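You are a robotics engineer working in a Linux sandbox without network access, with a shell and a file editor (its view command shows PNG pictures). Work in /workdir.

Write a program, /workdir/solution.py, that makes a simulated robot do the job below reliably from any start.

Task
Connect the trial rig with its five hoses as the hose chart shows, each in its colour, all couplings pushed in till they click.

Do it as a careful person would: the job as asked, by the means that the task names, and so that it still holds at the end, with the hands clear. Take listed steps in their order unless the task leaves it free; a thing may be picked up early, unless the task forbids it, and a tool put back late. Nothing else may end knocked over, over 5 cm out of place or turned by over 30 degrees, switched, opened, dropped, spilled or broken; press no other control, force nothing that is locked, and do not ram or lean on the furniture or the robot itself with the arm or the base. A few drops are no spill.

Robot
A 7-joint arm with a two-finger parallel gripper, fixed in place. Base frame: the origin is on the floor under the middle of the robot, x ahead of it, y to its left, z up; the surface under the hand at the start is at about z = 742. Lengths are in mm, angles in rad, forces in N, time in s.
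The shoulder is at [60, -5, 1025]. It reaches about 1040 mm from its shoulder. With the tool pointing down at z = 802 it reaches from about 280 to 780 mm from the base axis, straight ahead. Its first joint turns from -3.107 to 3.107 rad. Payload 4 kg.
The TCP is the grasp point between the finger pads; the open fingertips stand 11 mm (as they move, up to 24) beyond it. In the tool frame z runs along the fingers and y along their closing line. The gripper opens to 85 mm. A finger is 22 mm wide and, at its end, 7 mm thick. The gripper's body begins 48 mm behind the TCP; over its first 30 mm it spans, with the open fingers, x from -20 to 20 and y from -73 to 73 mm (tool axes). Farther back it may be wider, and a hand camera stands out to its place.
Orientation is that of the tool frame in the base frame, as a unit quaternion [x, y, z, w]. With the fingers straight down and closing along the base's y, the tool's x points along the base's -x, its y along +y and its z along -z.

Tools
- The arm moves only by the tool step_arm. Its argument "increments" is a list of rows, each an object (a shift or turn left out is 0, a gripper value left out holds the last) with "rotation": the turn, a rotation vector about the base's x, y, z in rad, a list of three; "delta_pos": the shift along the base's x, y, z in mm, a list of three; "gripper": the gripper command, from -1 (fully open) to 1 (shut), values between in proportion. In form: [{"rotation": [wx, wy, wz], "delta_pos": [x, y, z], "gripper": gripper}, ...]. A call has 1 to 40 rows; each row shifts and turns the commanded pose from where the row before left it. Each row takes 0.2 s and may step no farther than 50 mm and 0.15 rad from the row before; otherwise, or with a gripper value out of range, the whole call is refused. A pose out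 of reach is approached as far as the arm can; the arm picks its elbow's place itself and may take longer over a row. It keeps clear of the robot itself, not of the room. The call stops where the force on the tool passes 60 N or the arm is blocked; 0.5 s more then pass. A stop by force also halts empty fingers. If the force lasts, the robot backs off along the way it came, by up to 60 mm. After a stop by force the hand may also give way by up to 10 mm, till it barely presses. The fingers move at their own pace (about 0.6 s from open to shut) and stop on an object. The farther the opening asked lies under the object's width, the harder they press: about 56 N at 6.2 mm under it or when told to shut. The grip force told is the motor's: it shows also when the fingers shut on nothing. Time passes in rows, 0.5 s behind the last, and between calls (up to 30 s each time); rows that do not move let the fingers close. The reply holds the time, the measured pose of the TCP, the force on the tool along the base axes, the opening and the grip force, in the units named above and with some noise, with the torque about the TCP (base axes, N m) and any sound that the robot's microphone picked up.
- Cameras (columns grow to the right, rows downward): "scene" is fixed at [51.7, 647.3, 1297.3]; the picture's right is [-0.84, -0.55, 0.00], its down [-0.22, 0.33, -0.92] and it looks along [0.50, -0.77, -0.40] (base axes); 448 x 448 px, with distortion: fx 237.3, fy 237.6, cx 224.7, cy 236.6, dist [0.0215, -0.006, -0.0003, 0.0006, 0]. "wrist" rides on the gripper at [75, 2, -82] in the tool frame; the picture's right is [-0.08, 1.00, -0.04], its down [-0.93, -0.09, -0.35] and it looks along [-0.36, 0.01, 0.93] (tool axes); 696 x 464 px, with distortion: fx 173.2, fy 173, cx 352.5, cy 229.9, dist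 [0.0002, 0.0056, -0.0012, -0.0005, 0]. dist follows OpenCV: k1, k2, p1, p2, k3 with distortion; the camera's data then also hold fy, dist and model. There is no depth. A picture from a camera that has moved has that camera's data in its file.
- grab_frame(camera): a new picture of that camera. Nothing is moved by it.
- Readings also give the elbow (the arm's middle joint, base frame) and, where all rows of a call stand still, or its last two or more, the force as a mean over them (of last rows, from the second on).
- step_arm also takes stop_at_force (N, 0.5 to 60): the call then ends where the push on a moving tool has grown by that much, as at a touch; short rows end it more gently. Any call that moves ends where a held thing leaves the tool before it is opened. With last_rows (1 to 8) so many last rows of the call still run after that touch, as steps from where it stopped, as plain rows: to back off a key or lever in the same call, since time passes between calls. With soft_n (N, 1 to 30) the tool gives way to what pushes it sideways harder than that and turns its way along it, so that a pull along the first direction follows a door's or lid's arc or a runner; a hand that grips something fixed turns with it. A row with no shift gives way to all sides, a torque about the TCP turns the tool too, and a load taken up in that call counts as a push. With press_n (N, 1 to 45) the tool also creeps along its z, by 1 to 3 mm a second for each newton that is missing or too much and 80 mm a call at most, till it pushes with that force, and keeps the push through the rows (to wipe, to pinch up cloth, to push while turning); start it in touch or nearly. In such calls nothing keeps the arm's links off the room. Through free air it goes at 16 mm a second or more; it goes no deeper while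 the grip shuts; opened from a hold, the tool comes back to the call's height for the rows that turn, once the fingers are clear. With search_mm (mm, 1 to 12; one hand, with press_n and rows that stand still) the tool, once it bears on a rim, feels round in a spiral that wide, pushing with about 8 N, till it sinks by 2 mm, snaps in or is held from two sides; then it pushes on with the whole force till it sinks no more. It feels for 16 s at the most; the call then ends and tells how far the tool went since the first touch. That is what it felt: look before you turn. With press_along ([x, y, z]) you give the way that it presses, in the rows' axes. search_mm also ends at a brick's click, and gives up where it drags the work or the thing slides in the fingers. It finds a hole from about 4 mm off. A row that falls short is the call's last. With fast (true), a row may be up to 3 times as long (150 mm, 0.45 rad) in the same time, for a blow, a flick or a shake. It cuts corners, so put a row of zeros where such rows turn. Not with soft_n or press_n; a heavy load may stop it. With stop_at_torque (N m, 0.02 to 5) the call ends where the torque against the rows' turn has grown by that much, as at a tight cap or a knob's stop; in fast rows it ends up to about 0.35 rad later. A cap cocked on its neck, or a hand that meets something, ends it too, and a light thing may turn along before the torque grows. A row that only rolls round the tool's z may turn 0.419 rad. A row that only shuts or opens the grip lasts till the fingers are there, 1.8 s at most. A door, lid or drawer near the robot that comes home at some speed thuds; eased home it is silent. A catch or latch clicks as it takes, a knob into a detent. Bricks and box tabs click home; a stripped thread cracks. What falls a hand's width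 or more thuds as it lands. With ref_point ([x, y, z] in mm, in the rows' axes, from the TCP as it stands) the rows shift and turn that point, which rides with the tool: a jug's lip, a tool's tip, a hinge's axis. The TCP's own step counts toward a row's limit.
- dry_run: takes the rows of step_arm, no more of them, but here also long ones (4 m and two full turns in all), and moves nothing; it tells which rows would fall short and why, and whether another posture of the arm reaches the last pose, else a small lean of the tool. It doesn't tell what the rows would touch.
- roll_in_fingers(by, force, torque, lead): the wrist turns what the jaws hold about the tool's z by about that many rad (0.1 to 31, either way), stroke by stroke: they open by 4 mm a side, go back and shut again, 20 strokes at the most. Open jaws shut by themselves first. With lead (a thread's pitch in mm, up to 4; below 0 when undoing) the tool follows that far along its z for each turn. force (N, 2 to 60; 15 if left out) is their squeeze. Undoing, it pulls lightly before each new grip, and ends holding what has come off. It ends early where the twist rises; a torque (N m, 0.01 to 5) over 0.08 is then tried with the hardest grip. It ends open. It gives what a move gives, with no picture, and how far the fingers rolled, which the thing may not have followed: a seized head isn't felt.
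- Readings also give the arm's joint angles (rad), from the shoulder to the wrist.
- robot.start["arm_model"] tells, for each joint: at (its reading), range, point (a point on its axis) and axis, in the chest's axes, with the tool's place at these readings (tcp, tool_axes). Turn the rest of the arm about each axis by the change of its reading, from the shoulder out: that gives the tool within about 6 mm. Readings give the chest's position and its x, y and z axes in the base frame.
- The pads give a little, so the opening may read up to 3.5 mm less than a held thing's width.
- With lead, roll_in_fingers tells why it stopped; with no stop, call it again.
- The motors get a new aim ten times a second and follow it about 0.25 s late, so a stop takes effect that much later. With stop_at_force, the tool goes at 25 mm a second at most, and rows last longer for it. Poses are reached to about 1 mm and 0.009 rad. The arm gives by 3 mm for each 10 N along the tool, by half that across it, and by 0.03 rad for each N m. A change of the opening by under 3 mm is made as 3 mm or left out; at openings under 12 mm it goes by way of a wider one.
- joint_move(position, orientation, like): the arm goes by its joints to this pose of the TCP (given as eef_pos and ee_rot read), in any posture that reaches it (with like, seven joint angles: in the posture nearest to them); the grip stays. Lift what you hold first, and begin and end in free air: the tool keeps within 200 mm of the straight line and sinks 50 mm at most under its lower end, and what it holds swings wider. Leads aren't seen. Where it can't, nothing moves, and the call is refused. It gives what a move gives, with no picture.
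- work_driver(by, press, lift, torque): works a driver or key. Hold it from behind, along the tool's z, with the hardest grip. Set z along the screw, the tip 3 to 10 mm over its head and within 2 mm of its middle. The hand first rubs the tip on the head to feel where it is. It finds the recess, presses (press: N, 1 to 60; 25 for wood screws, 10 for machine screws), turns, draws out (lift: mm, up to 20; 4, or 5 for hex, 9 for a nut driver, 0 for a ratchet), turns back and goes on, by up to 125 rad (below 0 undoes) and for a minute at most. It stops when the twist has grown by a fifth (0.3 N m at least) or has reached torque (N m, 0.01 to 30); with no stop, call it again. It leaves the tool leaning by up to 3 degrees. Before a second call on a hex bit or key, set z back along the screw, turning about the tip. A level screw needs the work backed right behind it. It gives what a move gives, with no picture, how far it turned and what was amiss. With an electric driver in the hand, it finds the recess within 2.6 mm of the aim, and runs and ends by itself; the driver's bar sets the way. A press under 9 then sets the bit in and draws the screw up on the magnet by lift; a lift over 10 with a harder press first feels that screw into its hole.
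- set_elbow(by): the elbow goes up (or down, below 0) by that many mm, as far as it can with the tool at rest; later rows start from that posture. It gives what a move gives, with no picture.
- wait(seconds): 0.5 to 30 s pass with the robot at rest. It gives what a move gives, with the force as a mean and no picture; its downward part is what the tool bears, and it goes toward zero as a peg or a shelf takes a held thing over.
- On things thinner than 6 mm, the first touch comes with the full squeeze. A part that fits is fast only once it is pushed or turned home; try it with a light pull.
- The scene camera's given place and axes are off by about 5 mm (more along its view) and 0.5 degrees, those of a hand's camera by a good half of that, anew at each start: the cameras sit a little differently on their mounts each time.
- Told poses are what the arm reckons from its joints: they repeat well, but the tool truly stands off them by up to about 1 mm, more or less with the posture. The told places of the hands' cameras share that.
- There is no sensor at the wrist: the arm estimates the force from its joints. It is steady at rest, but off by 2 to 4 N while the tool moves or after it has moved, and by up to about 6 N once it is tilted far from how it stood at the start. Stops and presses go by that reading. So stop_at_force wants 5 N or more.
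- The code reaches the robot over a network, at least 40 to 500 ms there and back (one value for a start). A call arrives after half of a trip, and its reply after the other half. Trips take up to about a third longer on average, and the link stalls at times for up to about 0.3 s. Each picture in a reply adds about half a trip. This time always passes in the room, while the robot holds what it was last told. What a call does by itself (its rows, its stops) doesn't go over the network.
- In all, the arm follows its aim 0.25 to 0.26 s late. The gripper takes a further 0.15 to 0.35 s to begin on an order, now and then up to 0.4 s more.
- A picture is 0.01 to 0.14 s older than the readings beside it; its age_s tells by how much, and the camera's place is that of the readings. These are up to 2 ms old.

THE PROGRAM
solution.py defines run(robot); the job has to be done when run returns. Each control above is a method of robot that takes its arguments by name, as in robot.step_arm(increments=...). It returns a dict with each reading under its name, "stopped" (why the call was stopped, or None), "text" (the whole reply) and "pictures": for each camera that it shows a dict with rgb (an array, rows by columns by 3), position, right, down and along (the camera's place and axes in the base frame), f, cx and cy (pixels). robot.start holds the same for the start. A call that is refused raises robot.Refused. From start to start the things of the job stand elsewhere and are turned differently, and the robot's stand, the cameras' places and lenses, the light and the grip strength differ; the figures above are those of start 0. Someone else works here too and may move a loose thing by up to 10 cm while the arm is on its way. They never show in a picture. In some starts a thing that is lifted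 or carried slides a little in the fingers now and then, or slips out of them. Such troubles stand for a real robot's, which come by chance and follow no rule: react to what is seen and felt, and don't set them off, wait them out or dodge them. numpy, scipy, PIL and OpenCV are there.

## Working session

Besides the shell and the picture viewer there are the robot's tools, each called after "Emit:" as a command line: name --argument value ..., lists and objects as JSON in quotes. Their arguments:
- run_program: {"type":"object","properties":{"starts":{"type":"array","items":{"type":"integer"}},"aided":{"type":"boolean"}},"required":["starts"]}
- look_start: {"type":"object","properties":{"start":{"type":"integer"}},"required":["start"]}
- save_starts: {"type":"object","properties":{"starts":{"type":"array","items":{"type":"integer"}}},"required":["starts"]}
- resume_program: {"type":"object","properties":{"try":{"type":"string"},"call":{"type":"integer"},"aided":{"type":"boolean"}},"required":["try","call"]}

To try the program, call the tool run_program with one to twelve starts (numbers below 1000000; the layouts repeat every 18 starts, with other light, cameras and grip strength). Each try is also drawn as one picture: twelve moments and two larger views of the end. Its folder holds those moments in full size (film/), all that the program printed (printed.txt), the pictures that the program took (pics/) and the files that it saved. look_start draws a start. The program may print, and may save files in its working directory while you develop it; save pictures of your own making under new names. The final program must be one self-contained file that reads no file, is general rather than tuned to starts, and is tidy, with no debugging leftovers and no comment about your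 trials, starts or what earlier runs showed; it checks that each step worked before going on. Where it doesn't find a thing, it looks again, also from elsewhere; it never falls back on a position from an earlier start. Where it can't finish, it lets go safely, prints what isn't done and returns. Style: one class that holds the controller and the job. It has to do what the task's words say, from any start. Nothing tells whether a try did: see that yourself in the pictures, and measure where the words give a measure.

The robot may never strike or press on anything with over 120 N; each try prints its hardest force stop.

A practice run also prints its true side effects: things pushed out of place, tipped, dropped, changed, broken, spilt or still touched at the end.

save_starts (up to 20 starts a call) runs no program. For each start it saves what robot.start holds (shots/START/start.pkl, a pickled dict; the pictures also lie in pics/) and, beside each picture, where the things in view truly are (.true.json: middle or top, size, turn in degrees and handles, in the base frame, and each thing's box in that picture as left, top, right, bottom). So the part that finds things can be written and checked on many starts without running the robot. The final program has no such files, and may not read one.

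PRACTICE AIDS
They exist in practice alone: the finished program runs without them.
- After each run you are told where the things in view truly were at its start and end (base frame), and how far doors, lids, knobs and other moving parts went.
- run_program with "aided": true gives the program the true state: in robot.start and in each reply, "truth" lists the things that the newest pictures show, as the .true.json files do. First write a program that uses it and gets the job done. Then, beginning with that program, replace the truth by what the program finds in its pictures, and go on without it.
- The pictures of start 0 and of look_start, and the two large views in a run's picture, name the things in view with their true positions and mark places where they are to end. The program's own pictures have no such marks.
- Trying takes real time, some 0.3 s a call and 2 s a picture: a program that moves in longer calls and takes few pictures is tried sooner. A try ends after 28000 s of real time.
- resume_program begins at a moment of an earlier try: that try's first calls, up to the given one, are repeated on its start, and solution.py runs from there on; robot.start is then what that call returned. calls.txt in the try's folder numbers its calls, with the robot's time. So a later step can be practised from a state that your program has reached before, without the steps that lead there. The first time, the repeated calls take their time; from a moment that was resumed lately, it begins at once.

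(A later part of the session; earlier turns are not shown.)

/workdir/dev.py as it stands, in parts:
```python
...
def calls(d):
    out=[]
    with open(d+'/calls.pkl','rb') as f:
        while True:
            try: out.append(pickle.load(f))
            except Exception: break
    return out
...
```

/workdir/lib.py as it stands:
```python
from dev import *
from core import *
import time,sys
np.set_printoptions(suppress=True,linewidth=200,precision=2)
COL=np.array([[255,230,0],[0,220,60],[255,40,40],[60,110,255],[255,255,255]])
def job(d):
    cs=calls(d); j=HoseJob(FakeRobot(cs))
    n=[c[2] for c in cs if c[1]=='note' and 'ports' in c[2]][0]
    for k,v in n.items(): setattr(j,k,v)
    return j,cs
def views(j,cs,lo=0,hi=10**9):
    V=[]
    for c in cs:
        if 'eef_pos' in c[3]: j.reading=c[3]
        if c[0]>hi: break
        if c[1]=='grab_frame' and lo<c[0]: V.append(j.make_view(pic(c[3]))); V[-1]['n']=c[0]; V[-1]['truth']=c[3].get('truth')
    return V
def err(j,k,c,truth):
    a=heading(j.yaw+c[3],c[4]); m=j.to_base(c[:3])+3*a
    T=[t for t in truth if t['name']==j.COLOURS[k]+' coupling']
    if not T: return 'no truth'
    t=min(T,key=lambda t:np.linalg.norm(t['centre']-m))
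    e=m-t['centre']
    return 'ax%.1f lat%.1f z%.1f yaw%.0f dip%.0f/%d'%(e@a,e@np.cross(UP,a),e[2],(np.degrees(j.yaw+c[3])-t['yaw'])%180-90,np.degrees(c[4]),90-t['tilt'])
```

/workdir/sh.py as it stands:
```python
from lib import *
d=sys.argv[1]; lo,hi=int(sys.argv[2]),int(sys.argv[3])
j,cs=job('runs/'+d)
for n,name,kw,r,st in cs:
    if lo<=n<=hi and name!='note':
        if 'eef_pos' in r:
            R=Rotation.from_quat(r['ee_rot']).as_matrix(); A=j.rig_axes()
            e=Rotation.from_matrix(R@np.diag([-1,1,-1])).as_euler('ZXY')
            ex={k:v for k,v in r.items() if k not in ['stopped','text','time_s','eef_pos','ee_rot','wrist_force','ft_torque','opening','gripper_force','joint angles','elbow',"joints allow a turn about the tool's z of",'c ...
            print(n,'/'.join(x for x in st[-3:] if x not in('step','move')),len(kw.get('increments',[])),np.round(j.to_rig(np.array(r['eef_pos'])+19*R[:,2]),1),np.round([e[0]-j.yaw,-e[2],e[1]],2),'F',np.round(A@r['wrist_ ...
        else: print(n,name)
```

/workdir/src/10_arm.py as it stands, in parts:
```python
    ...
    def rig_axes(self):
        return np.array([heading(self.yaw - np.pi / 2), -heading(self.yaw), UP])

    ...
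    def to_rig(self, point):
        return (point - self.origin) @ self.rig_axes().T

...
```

```bash
cd /workdir && python3 sh.py 011_start0 190 208 | cut -c1-170; python3 sh.py 011_start4 176 193 | cut -c1-130;  python3 sh.py 011_start13 90 143 | grep -v grab | cut -c1-100
```

```text
190  9 [92.1 30.1 40.8] [0.01 0.31 0.01] F [ 0. -0.  1.] o 16.3  
191 settle 1 [93.  35.3 38.7] [0.01 0.32 0.01] F [-0. -2.  0.] o 16.3  
192 grab_frame
193 plug 2 [94.1 19.1 38.9] [0.02 0.3  0.05] F [ 1. 10.  2.] o 16.3  {'the tool went since the first touch': [2.1, -3.9, 0.0]}
194 push_home 2 [94.1 19.1 39.1] [0.02 0.3  0.05] F [ 2. 14.  3.] o 16.3  
195 push_home 2 [94.  19.  39.2] [0.02 0.29 0.04] F [ 4. 18.  4.] o 16.3  
196 push_home 2 [94.1 18.2 39.3] [0.02 0.29 0.05] F [ 2. 19.  3.] o 16.3  
197 push_home 2 [94.2 17.8 39.4] [0.02 0.29 0.05] F [ 4. 23.  4.] o 16.3  
198 push_home 2 [94.1 17.7 39.5] [0.02 0.28 0.05] F [ 5. 27.  4.] o 16.3  
199 push_home 2 [94.  17.6 39.5] [0.02 0.27 0.04] F [ 5. 30.  4.] o 16.3  
200 push_home 2 [94.1 17.5 39.6] [0.03 0.27 0.04] F [ 4. 33.  4.] o 16.3  
201 push_home 2 [94.  16.1 39.9] [0.03 0.27 0.04] F [ 4. 35.  4.] o 16.3  
202 push_home 2 [94.1 14.8 39.6] [0.03 0.26 0.05] F [ 3. 36.  2.] o 16.3  
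203 push_home 2 [94.  14.7 39.6] [0.02 0.26 0.05] F [ 5. 37.  3.] o 16.3  
204 push_home 2 [93.8 14.6 39.8] [0.02 0.24 0.05] F [ 6. 39.  4.] o 16.3  
205 push_home 2 [93.7 14.5 40.1] [0.01 0.24 0.06] F [0. 3. 2.] o 16.3 stopped in row 2: the arm was blocked; the command {'stops so far': 1, 'stopped in row 2': 'the arm 
206 grab_frame
207  1 [93.7 14.5 40. ] [0.01 0.24 0.06] F [1. 3. 2.] o 16.3  {'stops so far': 1}
208 set_opening 1 [93.9 13.6 39. ] [0.01 0.24 0.06] F [-1. -0.  1.] o 25.6  {'stops so far': 1}
176 settle 1 [93.2 37.4 38.9] [-0.   0.3  0. ] F [-1. -1. -2.] o 16.6  
177 grab_frame
178 plug 2 [93.9 20.  40.2] [0.02 0.21 0.  ] F [-1.  1. -1.] o 16.6 stopped in row 2: it sank and bears again, or is h {'the tool 
179 push_home 2 [93.8 20.  40.3] [ 0.02  0.2  -0.  ] F [2. 8. 2.] o 16.6  
180 push_home 2 [93.8 19.9 40.4] [ 0.02  0.2  -0.  ] F [ 3. 13.  4.] o 16.6  
181 push_home 2 [93.8 19.9 40.6] [ 0.02  0.19 -0.  ] F [ 3. 15.  3.] o 16.6  
182 push_home 2 [93.9 19.7 40.6] [ 0.02  0.18 -0.  ] F [ 4. 21.  3.] o 16.6  
183 push_home 2 [93.9 18.9 41. ] [ 0.03  0.18 -0.  ] F [ 4. 25.  4.] o 16.6  
184 push_home 2 [94.  18.9 41. ] [ 0.03  0.17 -0.01] F [ 5. 29.  4.] o 16.6  
185 push_home 2 [94.  18.9 41.1] [ 0.03  0.17 -0.01] F [ 4. 33.  4.] o 16.6  
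186 push_home 2 [94.1 18.8 41.2] [ 0.03  0.17 -0.01] F [ 4. 38.  5.] o 16.6  
187 push_home 2 [94.1 18.8 41.2] [ 0.03  0.17 -0.01] F [ 5. 41.  4.] o 16.6  
188 push_home 2 [94.1 18.7 41. ] [ 0.04  0.16 -0.01] F [ 3. 43.  4.] o 16.6  
189 push_home 2 [94.1 18.6 41.1] [ 0.03  0.15 -0.01] F [ 3. 42.  3.] o 16.6  
190 push_home 2 [94.1 18.8 41. ] [ 0.03  0.14 -0.  ] F [ 3. 42.  2.] o 16.6  
191 push_home 2 [94.1 18.4 41. ] [ 0.03  0.13 -0.  ] F [-0.  4.  0.] o 16.3 stopped in row 2: the arm was blocked; the command {'s
192 grab_frame
193  1 [94.1 18.4 41. ] [ 0.03  0.13 -0.  ] F [-0.  4.  1.] o 16.3  {'stops so far': 1}
90  20 [690.1  73.2  40.4] [0.   0.29 0.  ] F [-2. -2.  2.] o 16.3  
91  8 [690.4  72.8  11.7] [0.   0.29 0.  ] F [-0. -2.  1.] o 16.3  
92 set_opening 1 [690.3  73.   11.5] [0.   0.29 0.  ] F [-0. -2.  1.] o 26.9  
93  7 [689.9  90.5 132.2] [0.   0.29 0.  ] F [-1. -2.  1.] o 26.9  
94  22 [127.9 160.2 145.6] [0.   0.11 0.  ] F [-0. -0.  0.] o 85.2  {'out of reach, approached as fa
96  5 [303.1 160.1 145.9] [0.   0.11 0.01] F [ 2. -2.  1.] o 85.2  
98  5 [478.2 160.4 146.4] [0.   0.11 0.01] F [ 2. -1.  3.] o 85.2  
100  5 [652.  159.6 146.8] [0.   0.11 0.  ] F [-0. -3.  1.] o 85.2  
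102  5 [826.2 159.4 145.8] [0.   0.11 0.  ] F [-0. -2.  1.] o 85.2  
104  5 [914.1  25.9 124.3] [-0.   -0.04  0.  ] F [ 3. -1.  0.] o 85.2  
106  5 [740.8  25.9 124.4] [ 0.   -0.04 -0.  ] F [ 1. -0.  1.] o 85.2  
108  5 [564.6  25.8 124. ] [ 0.   -0.04 -0.  ] F [ 2. -2.  2.] o 85.2  
110  5 [390.9  25.8 124.3] [ 0.   -0.04 -0.  ] F [ 1. -1.  1.] o 85.2  
112  5 [216.   26.8 124.2] [ 0.   -0.04 -0.  ] F [ 1. -2. -0.] o 85.2  
114  6 [409.   71.5 108. ] [-0.18  0.36 -0.  ] F [-0. -1. -0.] o 85.2  
116  6 [412.4  56.9  60. ] [-0.18  0.36 -0.  ] F [ 0. -3.  2.] o 30.5  
117  9 [414.5  44.5  18.1] [-0.18  0.36 -0.  ] F [ 0. -2.  1.] o 30.5  
118 settle 1 [410.2  48.2  22.3] [-0.18  0.36 -0.  ] F [ 0. -3.  0.] o 30.5  
119  7 [410.4  44.1   7.3] [-0.18  0.36  0.  ] F [0. 0. 2.] o 30.5  
120 set_opening 1 [411.1  43.3   7.6] [-0.18  0.36  0.  ] F [ 1. -1.  3.] o 0.0  
122 set_opening 1 [411.7  43.6   7.5] [-0.18  0.36  0.  ] F [ 2. -0.  5.] o 25.9  
123  7 [407.3  64.9 131.7] [-0.18  0.36  0.  ] F [-1. -2.  1.] o 25.9  
124  14 [156.2 130.  141.5] [-0.07  0.19 -0.01] F [ 1. -2.  0.] o 85.2  {'out of reach, approached a
126  5 [320.8 130.  141.1] [-0.07  0.19 -0.01] F [ 0. -1. -0.] o 85.2  
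128  5 [485.2 129.7 141.2] [-0.07  0.19 -0.01] F [-0. -0.  1.] o 85.2  
130  5 [649.5 129.  140.6] [-0.07  0.19 -0.01] F [-2. -1.  1.] o 85.2  
132  5 [813.2 128.6 140.4] [-0.07  0.19 -0.01] F [ 1. -3. -1.] o 85.2  
134  5 [895.1  -5.  119.2] [-0.08  0.03 -0.02] F [ 0. -1.  1.] o 85.2  
136  5 [731.6  -4.9 119.4] [-0.08  0.04 -0.02] F [ 2. -2.  2.] o 85.2  
138  5 [566.9  -4.6 119.2] [-0.08  0.04 -0.02] F [ 0. -1.  1.] o 85.2  
140  5 [401.7  -4.3 118.6] [-0.07  0.04 -0.02] F [ 1. -3.  1.] o 85.2  
142  5 [246.    2.1 118.8] [-0.08  0.04 -0.02] F [-0. -1.  0.] o 85.2  
```

```bash
cd /workdir && cat > sh2.py <<'EOF'
from lib import *
def show(d,lo,hi,j=None):
  if j is None: j,cs=job('runs/'+d)
  else: cs=calls('runs/'+d)
  for n,name,kw,r,st in cs:
    if lo<=n<=hi and name!='note' and 'eef_pos' in r:
        R=Rotation.from_quat(r['ee_rot']).as_matrix(); A=j.rig_axes(); p=np.array(r['eef_pos'])+19*R[:,2]
        e=Rotation.from_matrix(R@np.diag([-1,1,-1])).as_euler('ZXY')
        T=[t for t in r.get('truth') or [] if 'coupl' in t['name']]
        t=min(T,key=lambda t:np.linalg.norm(t['centre']-p),default=None)
        print(n,np.round(j.to_rig(p),1),np.round([e[0]-j.yaw,-e[2],e[1]],2),'F',np.round(A@r['wrist_force']).astype(int),t and (np.round(j.to_rig(np.array(t['centre'])),1).tolist(),t.get('tilt'),round((t['yaw']-np.degrees(j.yaw))%180-90)),r.get('heard',''),(r['stopped'] or '')[18:34])
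if __name__=='__main__': show(sys.argv[1],int(sys.argv[2]),int(sys.argv[3]))
EOF
python3 sh2.py 011_start0 193 208 | sed -n '1p;5p;8,15p'; python3 sh2.py 011_start0 243 259 | sed -n '1p;6p;9,15p';  python3 sh2.py 011_start0 294 304; python3 sh2.py 011_start4 176 194 | sed -n '1,2p;7p;10p;13,18p'
python3 - <<'EOF'
from lib import *
j,cs=job('runs/011_start13')
for c in cs:
    if c[0] in (93,94,123,124) and c[1]!='note': print(c[0],c[3]['joint angles'],c[3]['elbow'],[ (k,v) for k,v in c[3].items() if 'reach' in k])
import glob
for d in glob.glob('runs/011*'):
    cs=calls(d); print(d,[(c[0],c[4][-3]) for c in cs if any('out of reach' in k for k in c[3])][:14])
EOF
```

```text
193 [94.1 19.1 38.9] [0.02 0.3  0.05] F [ 1 10  2] ([92.8, 15.1, 38.2], 89, 1)  
197 [94.2 17.8 39.4] [0.02 0.29 0.05] F [ 4 23  4] ([92.9, 13.7, 39.2], 89, 1)  
200 [94.1 17.5 39.6] [0.03 0.27 0.04] F [ 4 33  4] ([92.9, 13.7, 39.2], 88, 1)  
201 [94.  16.1 39.9] [0.03 0.27 0.04] F [ 4 35  4] ([92.9, 12.3, 39.2], 88, 2)  
202 [94.1 14.8 39.6] [0.03 0.26 0.05] F [ 3 36  2] ([92.9, 10.9, 39.2], 88, 1)  
203 [94.  14.7 39.6] [0.02 0.26 0.05] F [ 5 37  3] ([92.9, 10.9, 39.2], 88, 1)  
204 [93.8 14.6 39.8] [0.02 0.24 0.05] F [ 6 39  4] ([92.9, 10.9, 39.2], 87, 1)  
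205 [93.7 14.5 40.1] [0.01 0.24 0.06] F [0 3 2] ([92.9, 10.9, 39.2], 87, 1)  the arm was bloc
207 [93.7 14.5 40. ] [0.01 0.24 0.06] F [1 3 2] ([92.9, 10.9, 39.2], 87, 1)  
208 [93.9 13.6 39. ] [0.01 0.24 0.06] F [-1  0  1] ([92.9, 10.9, 39.2], 87, 1)  
244 [94.2 16.6 37. ] [ 0.03  0.3  -0.  ] F [1 4 1] ([92.9, 10.9, 39.2], 88, 1)  
249 [94.  16.6 37.3] [ 0.03  0.28 -0.01] F [ 5 26  4] ([92.9, 10.9, 39.2], 87, 1)  
252 [94.  16.5 37.2] [ 0.03  0.27 -0.01] F [ 5 36  4] ([92.9, 10.9, 39.2], 87, 1)  
253 [94.  16.4 37.3] [ 0.03  0.26 -0.01] F [ 4 37  4] ([92.9, 10.9, 39.2], 87, 1)  
254 [94.  16.4 37.3] [ 0.03  0.25 -0.01] F [ 5 38  4] ([92.9, 10.9, 39.2], 87, 1)  
255 [93.9 16.3 37.5] [ 0.03  0.24 -0.  ] F [ 6 39  4] ([92.9, 10.9, 39.2], 87, 1)  
256 [93.9 16.2 37.5] [0.02 0.23 0.  ] F [-1  2  1] ([92.9, 10.9, 39.2], 87, 1)  the arm was bloc
258 [94.  16.3 37.5] [0.02 0.23 0.  ] F [-1  2  1] ([92.9, 10.9, 39.2], 87, 1)  
259 [94.1 15.2 36.7] [0.02 0.23 0.  ] F [-2  0  0] ([92.9, 10.9, 39.2], 88, 1)  
295 [94.  16.1 37.4] [-0.   0.3 -0. ] F [2 6 2] ([92.9, 10.9, 39.2], 87, 1)  
296 [93.9 16.  37.3] [-0.   0.3 -0. ] F [ 3 10  3] ([92.9, 10.9, 39.2], 87, 1)  
297 [94.1 15.8 37.5] [-0.    0.29 -0.01] F [ 3 13  3] ([92.9, 10.9, 39.2], 87, 1)  
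298 [94.1 15.8 37.6] [-0.    0.29 -0.01] F [ 4 18  4] ([92.9, 10.9, 39.2], 87, 1)  
299 [94.1 15.8 37.6] [ 0.    0.28 -0.01] F [ 5 22  4] ([92.9, 10.9, 39.2], 87, 1)  
300 [94.1 15.7 37.6] [ 0.    0.28 -0.01] F [ 4 25  3] ([92.9, 10.9, 39.2], 87, 1)  
301 [94.  15.6 37.8] [ 0.    0.27 -0.01] F [ 4 28  3] ([92.9, 10.9, 39.2], 87, 1) snap 
303 [94.  15.6 37.7] [ 0.01  0.28 -0.01] F [-3 -2  1] ([92.9, 10.9, 39.2], 87, 1)  
304 [94.7 16.7 37. ] [ 0.01  0.27 -0.01] F [ 0 -2  0] ([92.9, 10.9, 39.2], 87, 1)  
176 [93.2 37.4 38.9] [-0.   0.3  0. ] F [-1 -1 -2] ([93.0, 33.6, 38.0], 93, -1)  
178 [93.9 20.  40.2] [0.02 0.21 0.  ] F [-1  1 -1] ([93.3, 15.6, 39.0], 88, 1)  it sank and bear
183 [93.9 18.9 41. ] [ 0.03  0.18 -0.  ] F [ 4 25  4] ([93.3, 15.6, 39.0], 86, 1)  
186 [94.1 18.8 41.2] [ 0.03  0.17 -0.01] F [ 4 38  5] ([94.3, 15.5, 40.0], 86, 2)  
189 [94.1 18.6 41.1] [ 0.03  0.15 -0.01] F [ 3 42  3] ([94.3, 14.5, 40.0], 86, 2)  
190 [94.1 18.8 41. ] [ 0.03  0.14 -0.  ] F [ 3 42  2] ([94.3, 14.5, 40.0], 86, 2)  
191 [94.1 18.4 41. ] [ 0.03  0.13 -0.  ] F [0 4 0] ([94.3, 14.5, 39.0], 86, 2)  the arm was bloc
193 [94.1 18.4 41. ] [ 0.03  0.13 -0.  ] F [0 4 1] ([94.3, 14.5, 39.0], 86, 2)  
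194 [94.1 18.1 40.5] [ 0.03  0.12 -0.  ] F [-1 -1  0] ([94.3, 14.5, 39.0], 88, 1)  
93 [0.223, 0.478, 1.03, 2.059, -0.895, 0.784, -1.833] [255.0, 36.1, 1396.0] []
94 [1.468, 1.492, 2.159, 1.546, -1.504, 2.051, -3.06] [119.1, 416.1, 1053.0] [('out of reach, approached as far as the arm can', 'row 17 (row 17: joint 6, 7 at its end (1 is at the shoulder); short by 10.0 mm and 0.0 rad)')]
123 [1.283, 1.108, 1.81, 2.096, -1.281, 1.246, -2.456] [181.2, 360.1, 1207.0] []
124 [1.449, 1.511, 2.164, 1.607, -1.484, 1.972, -3.056] [126.0, 415.0, 1045.1] [('out of reach, approached as far as the arm can', 'row 8 (row 8: joint 7 at its end (1 is at the shoulder); short by 11.0 mm and 0.0 rad)')]
runs/011_start8 []
runs/011_start13 [(94, 'move'), (124, 'move'), (144, 'move'), (156, 'move'), (158, 'move'), (170, 'move'), (182, 'move'), (202, 'move'), (214, 'move'), (216, 'move'), (228, 'move'), (238, 'move'), (258, 'move'), (270, 'move')]
runs/011_start4 []
runs/011_start0 []
runs/011_start2 []
runs/011_start9 []
```

```bash
cd /workdir && ls && wc -l src/* && cat src/00_head.py src/10_arm.py
```

```text
build.py
core.py
dev.py
ed.py
exp.py
exp_head.py
ih.py
lib.py
pics
pv.py
rec.py
runs
sh.py
sh2.py
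shots
solution.py
src
start0
sv.py
t1.py
t10.py
t11.py
t12.py
t2.py
t3.py
t4.py
t5.py
t6.py
t7.py
t8.py
t9.py
v
   41 src/00_head.py
  157 src/10_arm.py
  133 src/20_rig.py
   47 src/30_chart.py
  256 src/40_see.py
   69 src/50_grip.py
  112 src/60_hand.py
  129 src/70_plan.py
  944 total
"""Connect the trial rig with its five hoses as the hose chart shows.

Lengths are in mm and angles in rad. Places on the bench are given in the rig's
frame (s, t, h): s runs along the row of ports from left to right, t from the
ports' faces toward the robot, and h up from the bench.
"""
import itertools

import cv2
import numpy as np
from scipy import ndimage
from scipy.optimize import least_squares
from scipy.signal import find_peaks
from scipy.spatial import cKDTree
from scipy.spatial.transform import Rotation

UP = np.array([0.0, 0.0, 1.0])


def unit(v):
    return v / np.linalg.norm(v, axis=-1, keepdims=True)


def wrap(angle):
    return (angle + np.pi) % (2 * np.pi) - np.pi


def heading(yaw, dip=0.0):
    """Unit vector with that compass angle, pointing down by dip."""
    yaw, dip = np.broadcast_arrays(yaw, dip)
    return np.stack([np.cos(yaw) * np.cos(dip), np.sin(yaw) * np.cos(dip), -np.sin(dip)], -1)


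def hand_axes(yaw, pitch, roll=0.0):
    """Tool axes with the fingers down, leaning ahead by pitch and to the left by roll."""
    return Rotation.from_euler('ZXY', [yaw, roll, -pitch]).as_matrix() @ np.diag([-1.0, 1.0, -1.0])


class HoseJob:
    """The controller and the job."""

    BENCH_GUESS = 740.0
    PORT_HEIGHT, UNIT_SIZE = 38.5, 72.0
    RING_RADIUS, BORE_RADIUS = 12.0, 4.0
    PORTS = 10
    COLOURS = ('yellow', 'green', 'red', 'blue', 'white')
    HUES = (275, 226, 349, 126)
    CHART_DISTANCE = 380.0
    BRASS, BENCH, SEEN = 5, 6, 7
    SLEEVE_RADIUS, SLEEVE_HALF, NOSE, TAIL = 8.1, 12.0, 26.0, 20.0
    OUTLINE = np.array([[22.5, 16, 6, 0, -6, -15], [3.5, 3.5, 8.5, 8.5, 8.5, 4.5]])
    WIDE, MOST_TURN, LEG_GAP, ROUNDS = 85.0, 1.8, 62.0, 40
    HARDEST_PUSH = 50.0
    CARRY_HEIGHT, HOP_HEIGHT = 310.0, 78.0
    HOSE_LENGTH, HOSE_RADIUS = 312.0, 3.0
    CELL, STRIDE = 2.0, 6.0
    LEVELS = np.arange(-30.0, 86.0, 2.0)
    POSTURE = [-0.3, 0.3, -0.8, 1.9, -2.65, -0.8, -0.6]

    def __init__(self, robot):
        self.robot = robot
        self.reading = robot.start
        self.aim = self.pose()
        model = robot.start['arm_model']
        joints = np.array(model['point'])
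        self.shoulder = joints[1] + robot.start['chest position']
        self.arm_length = np.linalg.norm(joints[3] - joints[1]) + np.linalg.norm(joints[5] - joints[3])
        self.hand_length = np.linalg.norm(joints[5] - model['tcp'])
        position, axes = self.pose()
        picture = robot.start['pictures']['wrist']
        self.eye = (picture['position'] - position) @ axes
        self.focal = picture['f']
        self.eye_error = np.zeros(6)
        self.origin, self.yaw = np.array([0.0, 0.0, self.BENCH_GUESS]), 0.0
        self.ports = self.links = self.plan = self.bench_colour = self.bench_span = None
        self.ends, self.bodies = [], {}
        self.clicked, self.misses, self.parked = set(), [], []
        self.random = np.random.default_rng(0)

    # ------------------------------------------------------------------ arm

    def pose(self):
        return np.array(self.reading['eef_pos']), Rotation.from_quat(self.reading['ee_rot']).as_matrix()

    def step(self, rows, **options):
        """Run rows and keep track of the commanded pose. Returns why it stopped, or None."""
        self.reading = self.robot.step_arm(increments=rows, **options)
        if self.reading['stopped'] or 'press_n' in options:
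            self.aim = self.pose()
        else:
            position, axes = self.aim
            for row in rows:
                position = position + row.get('delta_pos', 0.0)
                axes = Rotation.from_rotvec(row.get('rotation', [0, 0, 0])).as_matrix() @ axes
            self.aim = position, axes
        return self.reading['stopped']

    def move(self, *path, pace=35.0, opening=None, **options):
        """Go through (position, axes) poses in straight lines, pace mm a row."""
        rows, (position, axes) = [], self.aim
        for goal, goal_axes in path:
            shift, turn = goal - position, Rotation.from_matrix(goal_axes @ axes.T).as_rotvec()
            count = int(max(1, np.ceil(np.linalg.norm(shift) / pace), np.ceil(np.linalg.norm(turn) / 0.13)))
            rows += [{'delta_pos': (shift / count).tolist(), 'rotation': (turn / count).tolist()} for _ in range(count)]
            position, axes = goal, goal_axes
        if opening is not None:
            rows[0]['gripper'] = 1 - opening / 42.5
        for first in range(0, len(rows), 40):
            if self.step(rows[first:first + 40], **options):
                break
        return self.reading['stopped']

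    def set_opening(self, opening):
        self.step([{'gripper': 1 - opening / 42.5}])

    def spare_reach(self, position, axes):
        wrist = position - self.hand_length * axes[:, 2]
        return self.arm_length - np.linalg.norm(wrist - self.shoulder)

    def take_posture(self):
        """Turn the wrist over, so that its last joint is far from its stops while it faces the rig."""
        for x, y, h, pitch in ((380, 100, 300, 0.3), (480, 100, 400, 0.9), (500, 100, 420, 1.3), (420, -100, 400, 0.6)):
            position, axes = np.array([x, y, self.origin[2] + h]), hand_axes(0.0, pitch)
            for _ in range(2):
                try:
                    self.reading = self.robot.joint_move(position=position.tolist(), like=self.POSTURE,
                                                         orientation=Rotation.from_matrix(axes).as_quat().tolist())
                    self.aim = self.pose()
                except self.robot.Refused:
                    self.move((position, axes))
                if self.reading['joint angles'][5] < 0:
                    return

    # --------------------------------------------------------------- camera

    def rig_axes(self):
        return np.array([heading(self.yaw - np.pi / 2), -heading(self.yaw), UP])

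    def to_base(self, place):
        return self.origin + np.asarray(place, float) @ self.rig_axes()

    def to_rig(self, point):
        return (point - self.origin) @ self.rig_axes().T

    def shoot(self):
        return self.make_view(self.robot.grab_frame(camera='wrist')['pictures']['wrist'])

    def make_view(self, picture):
        told = Rotation.from_matrix(np.array([picture['right'], picture['down'], picture['along']])).as_matrix()
        view = {'rgb': np.asarray(picture['rgb'], np.float32), 'told': (np.array(picture['position']), told),
                'lens': np.array([[picture['f'], 0, picture['cx']], [0, picture.get('fy', picture['f']), picture['cy']],
                                  [0, 0, 1]]), 'dist': np.array(picture.get('dist', np.zeros(5)), float),
                'hand': self.pose(), 'opening': self.reading['opening']}
        return self.mounted(view, self.eye_error)

    @staticmethod
    def mounted(view, error):
        """The view with the error of the camera's mount (shift and turn in its own axes) taken out."""
        position, axes = view['told']
        return dict(view, at=position + error[:3] @ axes, axes=Rotation.from_rotvec(error[3:]).as_matrix() @ axes)

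    @staticmethod
    def project(view, points):
        """Pixels of points; those far outside the field of view land far outside the picture."""
        local = (points - view['at']) @ view['axes'].T
        depth = np.maximum(local[..., 2], 1e-3)
        x, y = local[..., 0] / depth, local[..., 1] / depth
        r2 = x * x + y * y
        k1, k2, p1, p2, k3 = view['dist']
        gain = 1 + r2 * (k1 + r2 * (k2 + r2 * k3))
        lens = view['lens']
        u = lens[0, 0] * (x * gain + 2 * p1 * x * y + p2 * (r2 + 2 * x * x)) + lens[0, 2]
        v = lens[1, 1] * (y * gain + 2 * p2 * x * y + p1 * (r2 + 2 * y * y)) + lens[1, 2]
        return np.stack([np.where(r2 < 2.6, u, -99.0), np.where(r2 < 2.6, v, -99.0)], -1)

    @staticmethod
    def cast(view, pixels, point, normal=UP):
        """Where the rays through pixels meet a plane."""
        flat = cv2.undistortPoints(np.asarray(pixels, float).reshape(-1, 1, 2), view['lens'], view['dist'])[:, 0]
        rays = np.column_stack([flat, np.ones(len(flat))]) @ view['axes']
        return view['at'] + rays * ((point - view['at']) @ normal / (rays @ normal))[:, None]

    @staticmethod
    def sample(image, pixels, outside=0.0):
        """Values of an image at a two-dimensional array of pixels."""
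        return cv2.remap(image, pixels.astype(np.float32), None, cv2.INTER_LINEAR, borderValue=(outside,) * 4)

    def look_from(self, place, turn=0.0, pitch=0.0, roll=0.0, opening=None):
        """Take a picture with the camera at a place of the rig's frame."""
        while True:
            axes = hand_axes(self.yaw + turn, pitch, roll)
            position = self.to_base(place) - axes @ self.eye
            if self.spare_reach(position, axes) > 15:
                break
            place = self.to_rig(self.to_base(place) + 10 * unit((self.shoulder - position) * [1, 1, 0]))
        self.move((position, axes), opening=opening)
        return self.shoot()
```

```bash
cd /workdir && cat src/50_grip.py src/60_hand.py
```

```text
    # ---------------------------------------------------------------- grips

    def hand_at(self, grip, pose):
        """The hand's pose that holds the gripped part at a pose (s, t, h, turn, dip)."""
        axes = hand_axes(self.yaw + pose[3], grip['lean'] - pose[4])
        place = self.to_base(self.along(np.asarray(pose, float), grip['shift']))
        return place - (self.finger_tip(2 * grip['radius']) - grip['depth']) * axes[:, 2], axes

    def clearance(self, hand, opening, balls):
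        """The least gap between the hand, with all that is between its fingers, and some balls."""
        x, y, z = ((self.to_base(balls[:, :3]) - hand[0]) @ hand[1]).T
        back = self.finger_tip(opening) - z
        gaps = []
        for start, width, thickness in ((0, 11, 6.5), (9, 11, 12.5), (35, 20, 15), (41, 20, 32), (55, 20, 45)):
            beyond = np.array([np.abs(x) - width, np.abs(y) - opening / 2 - thickness, start - back])
            gaps.append(np.linalg.norm(np.maximum(beyond, 0), axis=0) + np.minimum(beyond.max(0), 0))
        gaps.append(np.linalg.norm(np.array([x, y, z]).T - self.eye, axis=1) - 25)
        return np.min(gaps - balls[:, 3], initial=20)

    def can_stand(self, hand):
        """Whether the hand reaches a pose and keeps off the rig there."""
        corners = [(x, y * side, z) for side in (-1, 1) for xs, y, z in
                   (((-11, 11), 22, 24), ((-20, 20), 45, -12), ((-40, 40), 60, -55), ((-70, 100), 45, -95)) for x in xs]
        s, t, h = self.to_rig(hand[0] + np.array(corners) @ hand[1].T).T
        hits = self.beside_rig(s) & (((t < 1) & (h < self.UNIT_SIZE + 10)) | (t < -55))
        return self.spare_reach(*hand) > 8 and not hits.any()

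    def grips(self, end):
        """All ways to take a hose near one end. Those marked as true hold the coupling so that it can be plugged."""
        body = end['body']
        run = np.r_[0, np.cumsum(np.linalg.norm(np.diff(body[:, :3], axis=0), axis=1))] - self.OUTLINE[0, 0]
        others = [other for colour, other in self.bodies.items() if colour != end['colour']]
        # pose of the part, shift of the fingers along it, its radius, how far it is behind the sleeve, cost
        spots = [(end['pose'], shift, self.SLEEVE_RADIUS, 0, cost) for shift, cost in
                 ((-3, 0), (-6, 1), (-9, 3), (-14, 5), (4, 2), (11, 5), (15, 8))] + [(end['pose'], -25, 4.5, 0, 7)]
        for k in range(9, len(body) // 2, 2):
            s, t, h = unit(body[k - 2, :3] - body[k + 2, :3])
            spots.append((np.r_[body[k, :3], np.arctan2(-s, -t), -np.arcsin(h)], 0, self.HOSE_RADIUS, run[k], 3 + run[k] / 3))
        for (pose, shift, radius, behind, cost), pitch, margin in itertools.product(
                spots, (-0.15, 0.0, 0.1, 0.2, 0.3, 0.4, 0.5, 0.6), (7, 4, 2)):
            balls = np.vstack(others + [body[(run > behind - shift + 30) | ((run < behind - 30) & (behind > 0))]])
            backward = abs(wrap(pose[3])) > self.MOST_TURN
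            pose = np.r_[pose[:3], wrap(pose[3] + np.pi * backward), -pose[4] if backward else pose[4]]
            shift = -shift if backward else shift
            depth = min(8.0, (max(self.along(pose, shift)[2], radius) - 11 * abs(np.sin(pitch))) / np.cos(pitch))
            grip = {'end': end, 'pose': pose, 'shift': shift, 'radius': radius, 'behind': behind, 'backward': backward,
                    'lean': pitch + pose[4], 'depth': depth, 'opening': 2 * (radius + margin)}
            hand = self.hand_at(grip, pose)
            if depth < 1.5 or not self.can_stand(hand):
                continue
            grip['gap'] = self.clearance(hand, grip['opening'], balls)
            grip['true'] = -10 < shift < 0 and not backward and 0.22 < grip['lean'] < 0.7
            tried = sum(np.linalg.norm(place - self.along(pose, shift)) < 5 for place in self.misses)
            grip['cost'] = (cost + 0.5 * (7 - margin) + 3 * max(0, 2 - grip['gap']) + 5 * abs(grip['lean'] - 0.25)
                            + 0.5 * max(0, 4 - depth) + 4 * tried)
            yield grip

    def overlaid(self, end):
        """For each hose that lies on this one, how much it is in the way when this end is lifted."""
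        body, found = end['body'], {}
        for colour, other in {**self.bodies, end['colour']: body}.items():
            apart = np.linalg.norm(body[:, None, :2] - other[:, :2], axis=-1)
            under, over = np.nonzero((apart < 0.75 * (body[:, 3:] + other[:, 3])) & (other[:, 2] > body[:, 2:3] + 2))
            if colour == end['colour']:
                under = under[over > under + 12]
            if len(under):
                found[colour] = 20 - 8 * under.min() / len(body)
        return found

    # ------------------------------------------------------------- handling

    def within_reach(self, hand):
        position, axes = hand
        while self.spare_reach(position, axes) < 15:
            position = position + 5 * unit((self.shoulder - position) * [1, 1, 0])
        return position, axes

    def drawn_back(self, hand, distance):
        return hand[0] - distance * hand[1][:, 2], hand[1]

    def settle(self):
        """Take out what the hand stands off its commanded pose."""
        self.step([{'delta_pos': np.clip(self.aim[0] - self.pose()[0], -4, 4).tolist()}])

    def still_there(self, end):
        view = self.classify(self.shoot())
        nudges = np.array(list(itertools.product((-2, 0, 2), (-2, 0, 2), [0], [0], [0])))
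        views = self.views_of([view], end['colour'], end['pose'][:3])
        return not views or self.coupling_score(views, end['colour'], end['pose'] + nudges).max() > 0.25

    def take(self, grip):
        """Take hold, unless the coupling has moved. Returns whether the hand holds what it should."""
        hand = self.hand_at(grip, grip['pose'])
        self.move(self.within_reach(self.drawn_back(hand, 110)), opening=self.WIDE)
        if not self.still_there(grip['end']):
            return False
        self.move(self.within_reach(self.drawn_back(hand, 60)), opening=grip['opening'], pace=10)
        if self.move(self.drawn_back(hand, 16), pace=5, stop_at_force=15):
            return False
        self.settle()
        if self.move(self.drawn_back(self.aim, -16), pace=2.5, stop_at_force=15):
            return False
        self.set_opening(0)
        position, axes = self.pose()
        grip['width'] = self.reading['opening']
        grip['depth'] += (position - hand[0]) @ axes[:, 2]
        self.shoot()
        return -4 < grip['width'] - 2 * grip['radius'] < 2.5

    def carry(self, grip, *poses, **options):
        """Move the held part through poses. Returns whether it got there, still held."""
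        stopped = self.move(*[self.within_reach(self.hand_at(grip, pose)) for pose in poses], **options)
        return not stopped and self.reading['opening'] > grip['width'] - 2.5

    def fly(self, grip, s, t, turn=0.0):
        """Lift a hose, wholly unless its other end is plugged in, and bring it over a place."""
        pose = grip['pose']
        tied = any(end['colour'] == grip['end']['colour'] and end['port'] is not None for end in self.ends)
        height = self.HOP_HEIGHT if tied else self.CARRY_HEIGHT
        start = [pose[0], max(pose[1], 40), max(pose[2] + 10, self.HOP_HEIGHT), pose[3], 0]
        top = [pose[0], np.clip(pose[1], 55, 130), height, pose[3], 0]
        return (self.carry(grip, start, top, pace=16, **({'stop_at_force': 12} if tied else {}))
                and self.carry(grip, [s, t, height, turn, 0], pace=20, **({'stop_at_force': 12} if tied else {})))

    def let_go(self, grip):
        self.set_opening(2 * grip['radius'] + 10)
        self.aim = self.pose()
        clear = self.drawn_back(self.aim, 60)
        self.move(clear, self.within_reach((clear[0] + UP * max(0, 150 - self.to_rig(clear[0])[2]), clear[1])), pace=20)

    def park(self, grip, s, t):
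        """Lay the held hose down with its coupling at s, t."""
        turn = np.copysign(self.MOST_TURN, grip['pose'][3]) * grip['backward']
        t_held = t + min(grip['behind'], 120)
        return (self.fly(grip, s, t, turn) and self.carry(grip, [s, t_held, 40, turn, 0], pace=14)
                and self.carry(grip, [s, t_held, 11, turn, 0], pace=4, stop_at_force=15))

    def plug(self, grip, port):
        """Bring the held coupling to its port, so that a free end lands near the rig beside it, and push it in."""
        mouth, end = self.ports[port], grip['end']
        before = [mouth, self.NOSE + 8, self.PORT_HEIGHT, 0, 0]
        if end['port'] is not None:
            return self.push_home(port)
        if self.is_loose(end['colour']):
            s = mouth - 20 * end['side']
            landed = self.fly(grip, s, 55) and self.carry(grip, [s, 15, 280, 0, 0], [s, 15, 220, 0, 0],
                                                          [s, 55, 130, 0, 0], [s, 50, self.HOP_HEIGHT, 0, 0], pace=12)
        else:
            landed = self.fly(grip, mouth, 50)
        if not (landed and self.carry(grip, before, pace=5, stop_at_force=15)):
            return False
        for search in (5, 9):
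            self.settle()
            self.shoot()
            self.step([{}] * 2, press_n=9, search_mm=search, press_along=heading(self.yaw).tolist())
            went = (self.pose()[0] - self.hand_at(grip, before)[0]) @ heading(self.yaw)
            if self.heard_click() or went > 11.5:
                return self.push_home(port)
            if not self.carry(grip, before, pace=5):
                break
        return False

    def heard_click(self):
        return 'snap' in str(self.reading.get('heard'))

    def push_home(self, port):
        """Push the coupling on, giving way to the sides, till it clicks. Returns whether it did."""
        way = heading(self.yaw)
        for _ in range(24):
            force = np.array(self.reading['wrist_force'])
            if self.heard_click() or -force @ way > self.HARDEST_PUSH:
                break
            aside = force - (force @ way) * way
            if self.step([{'delta_pos': (1.5 * way + np.clip(0.12 * aside, -1, 1)).tolist()}] * 2):
                break
        if self.heard_click():
            self.clicked.add(port)
        self.shoot()
        self.move(self.pose(), pace=8)
        return port in self.clicked
```

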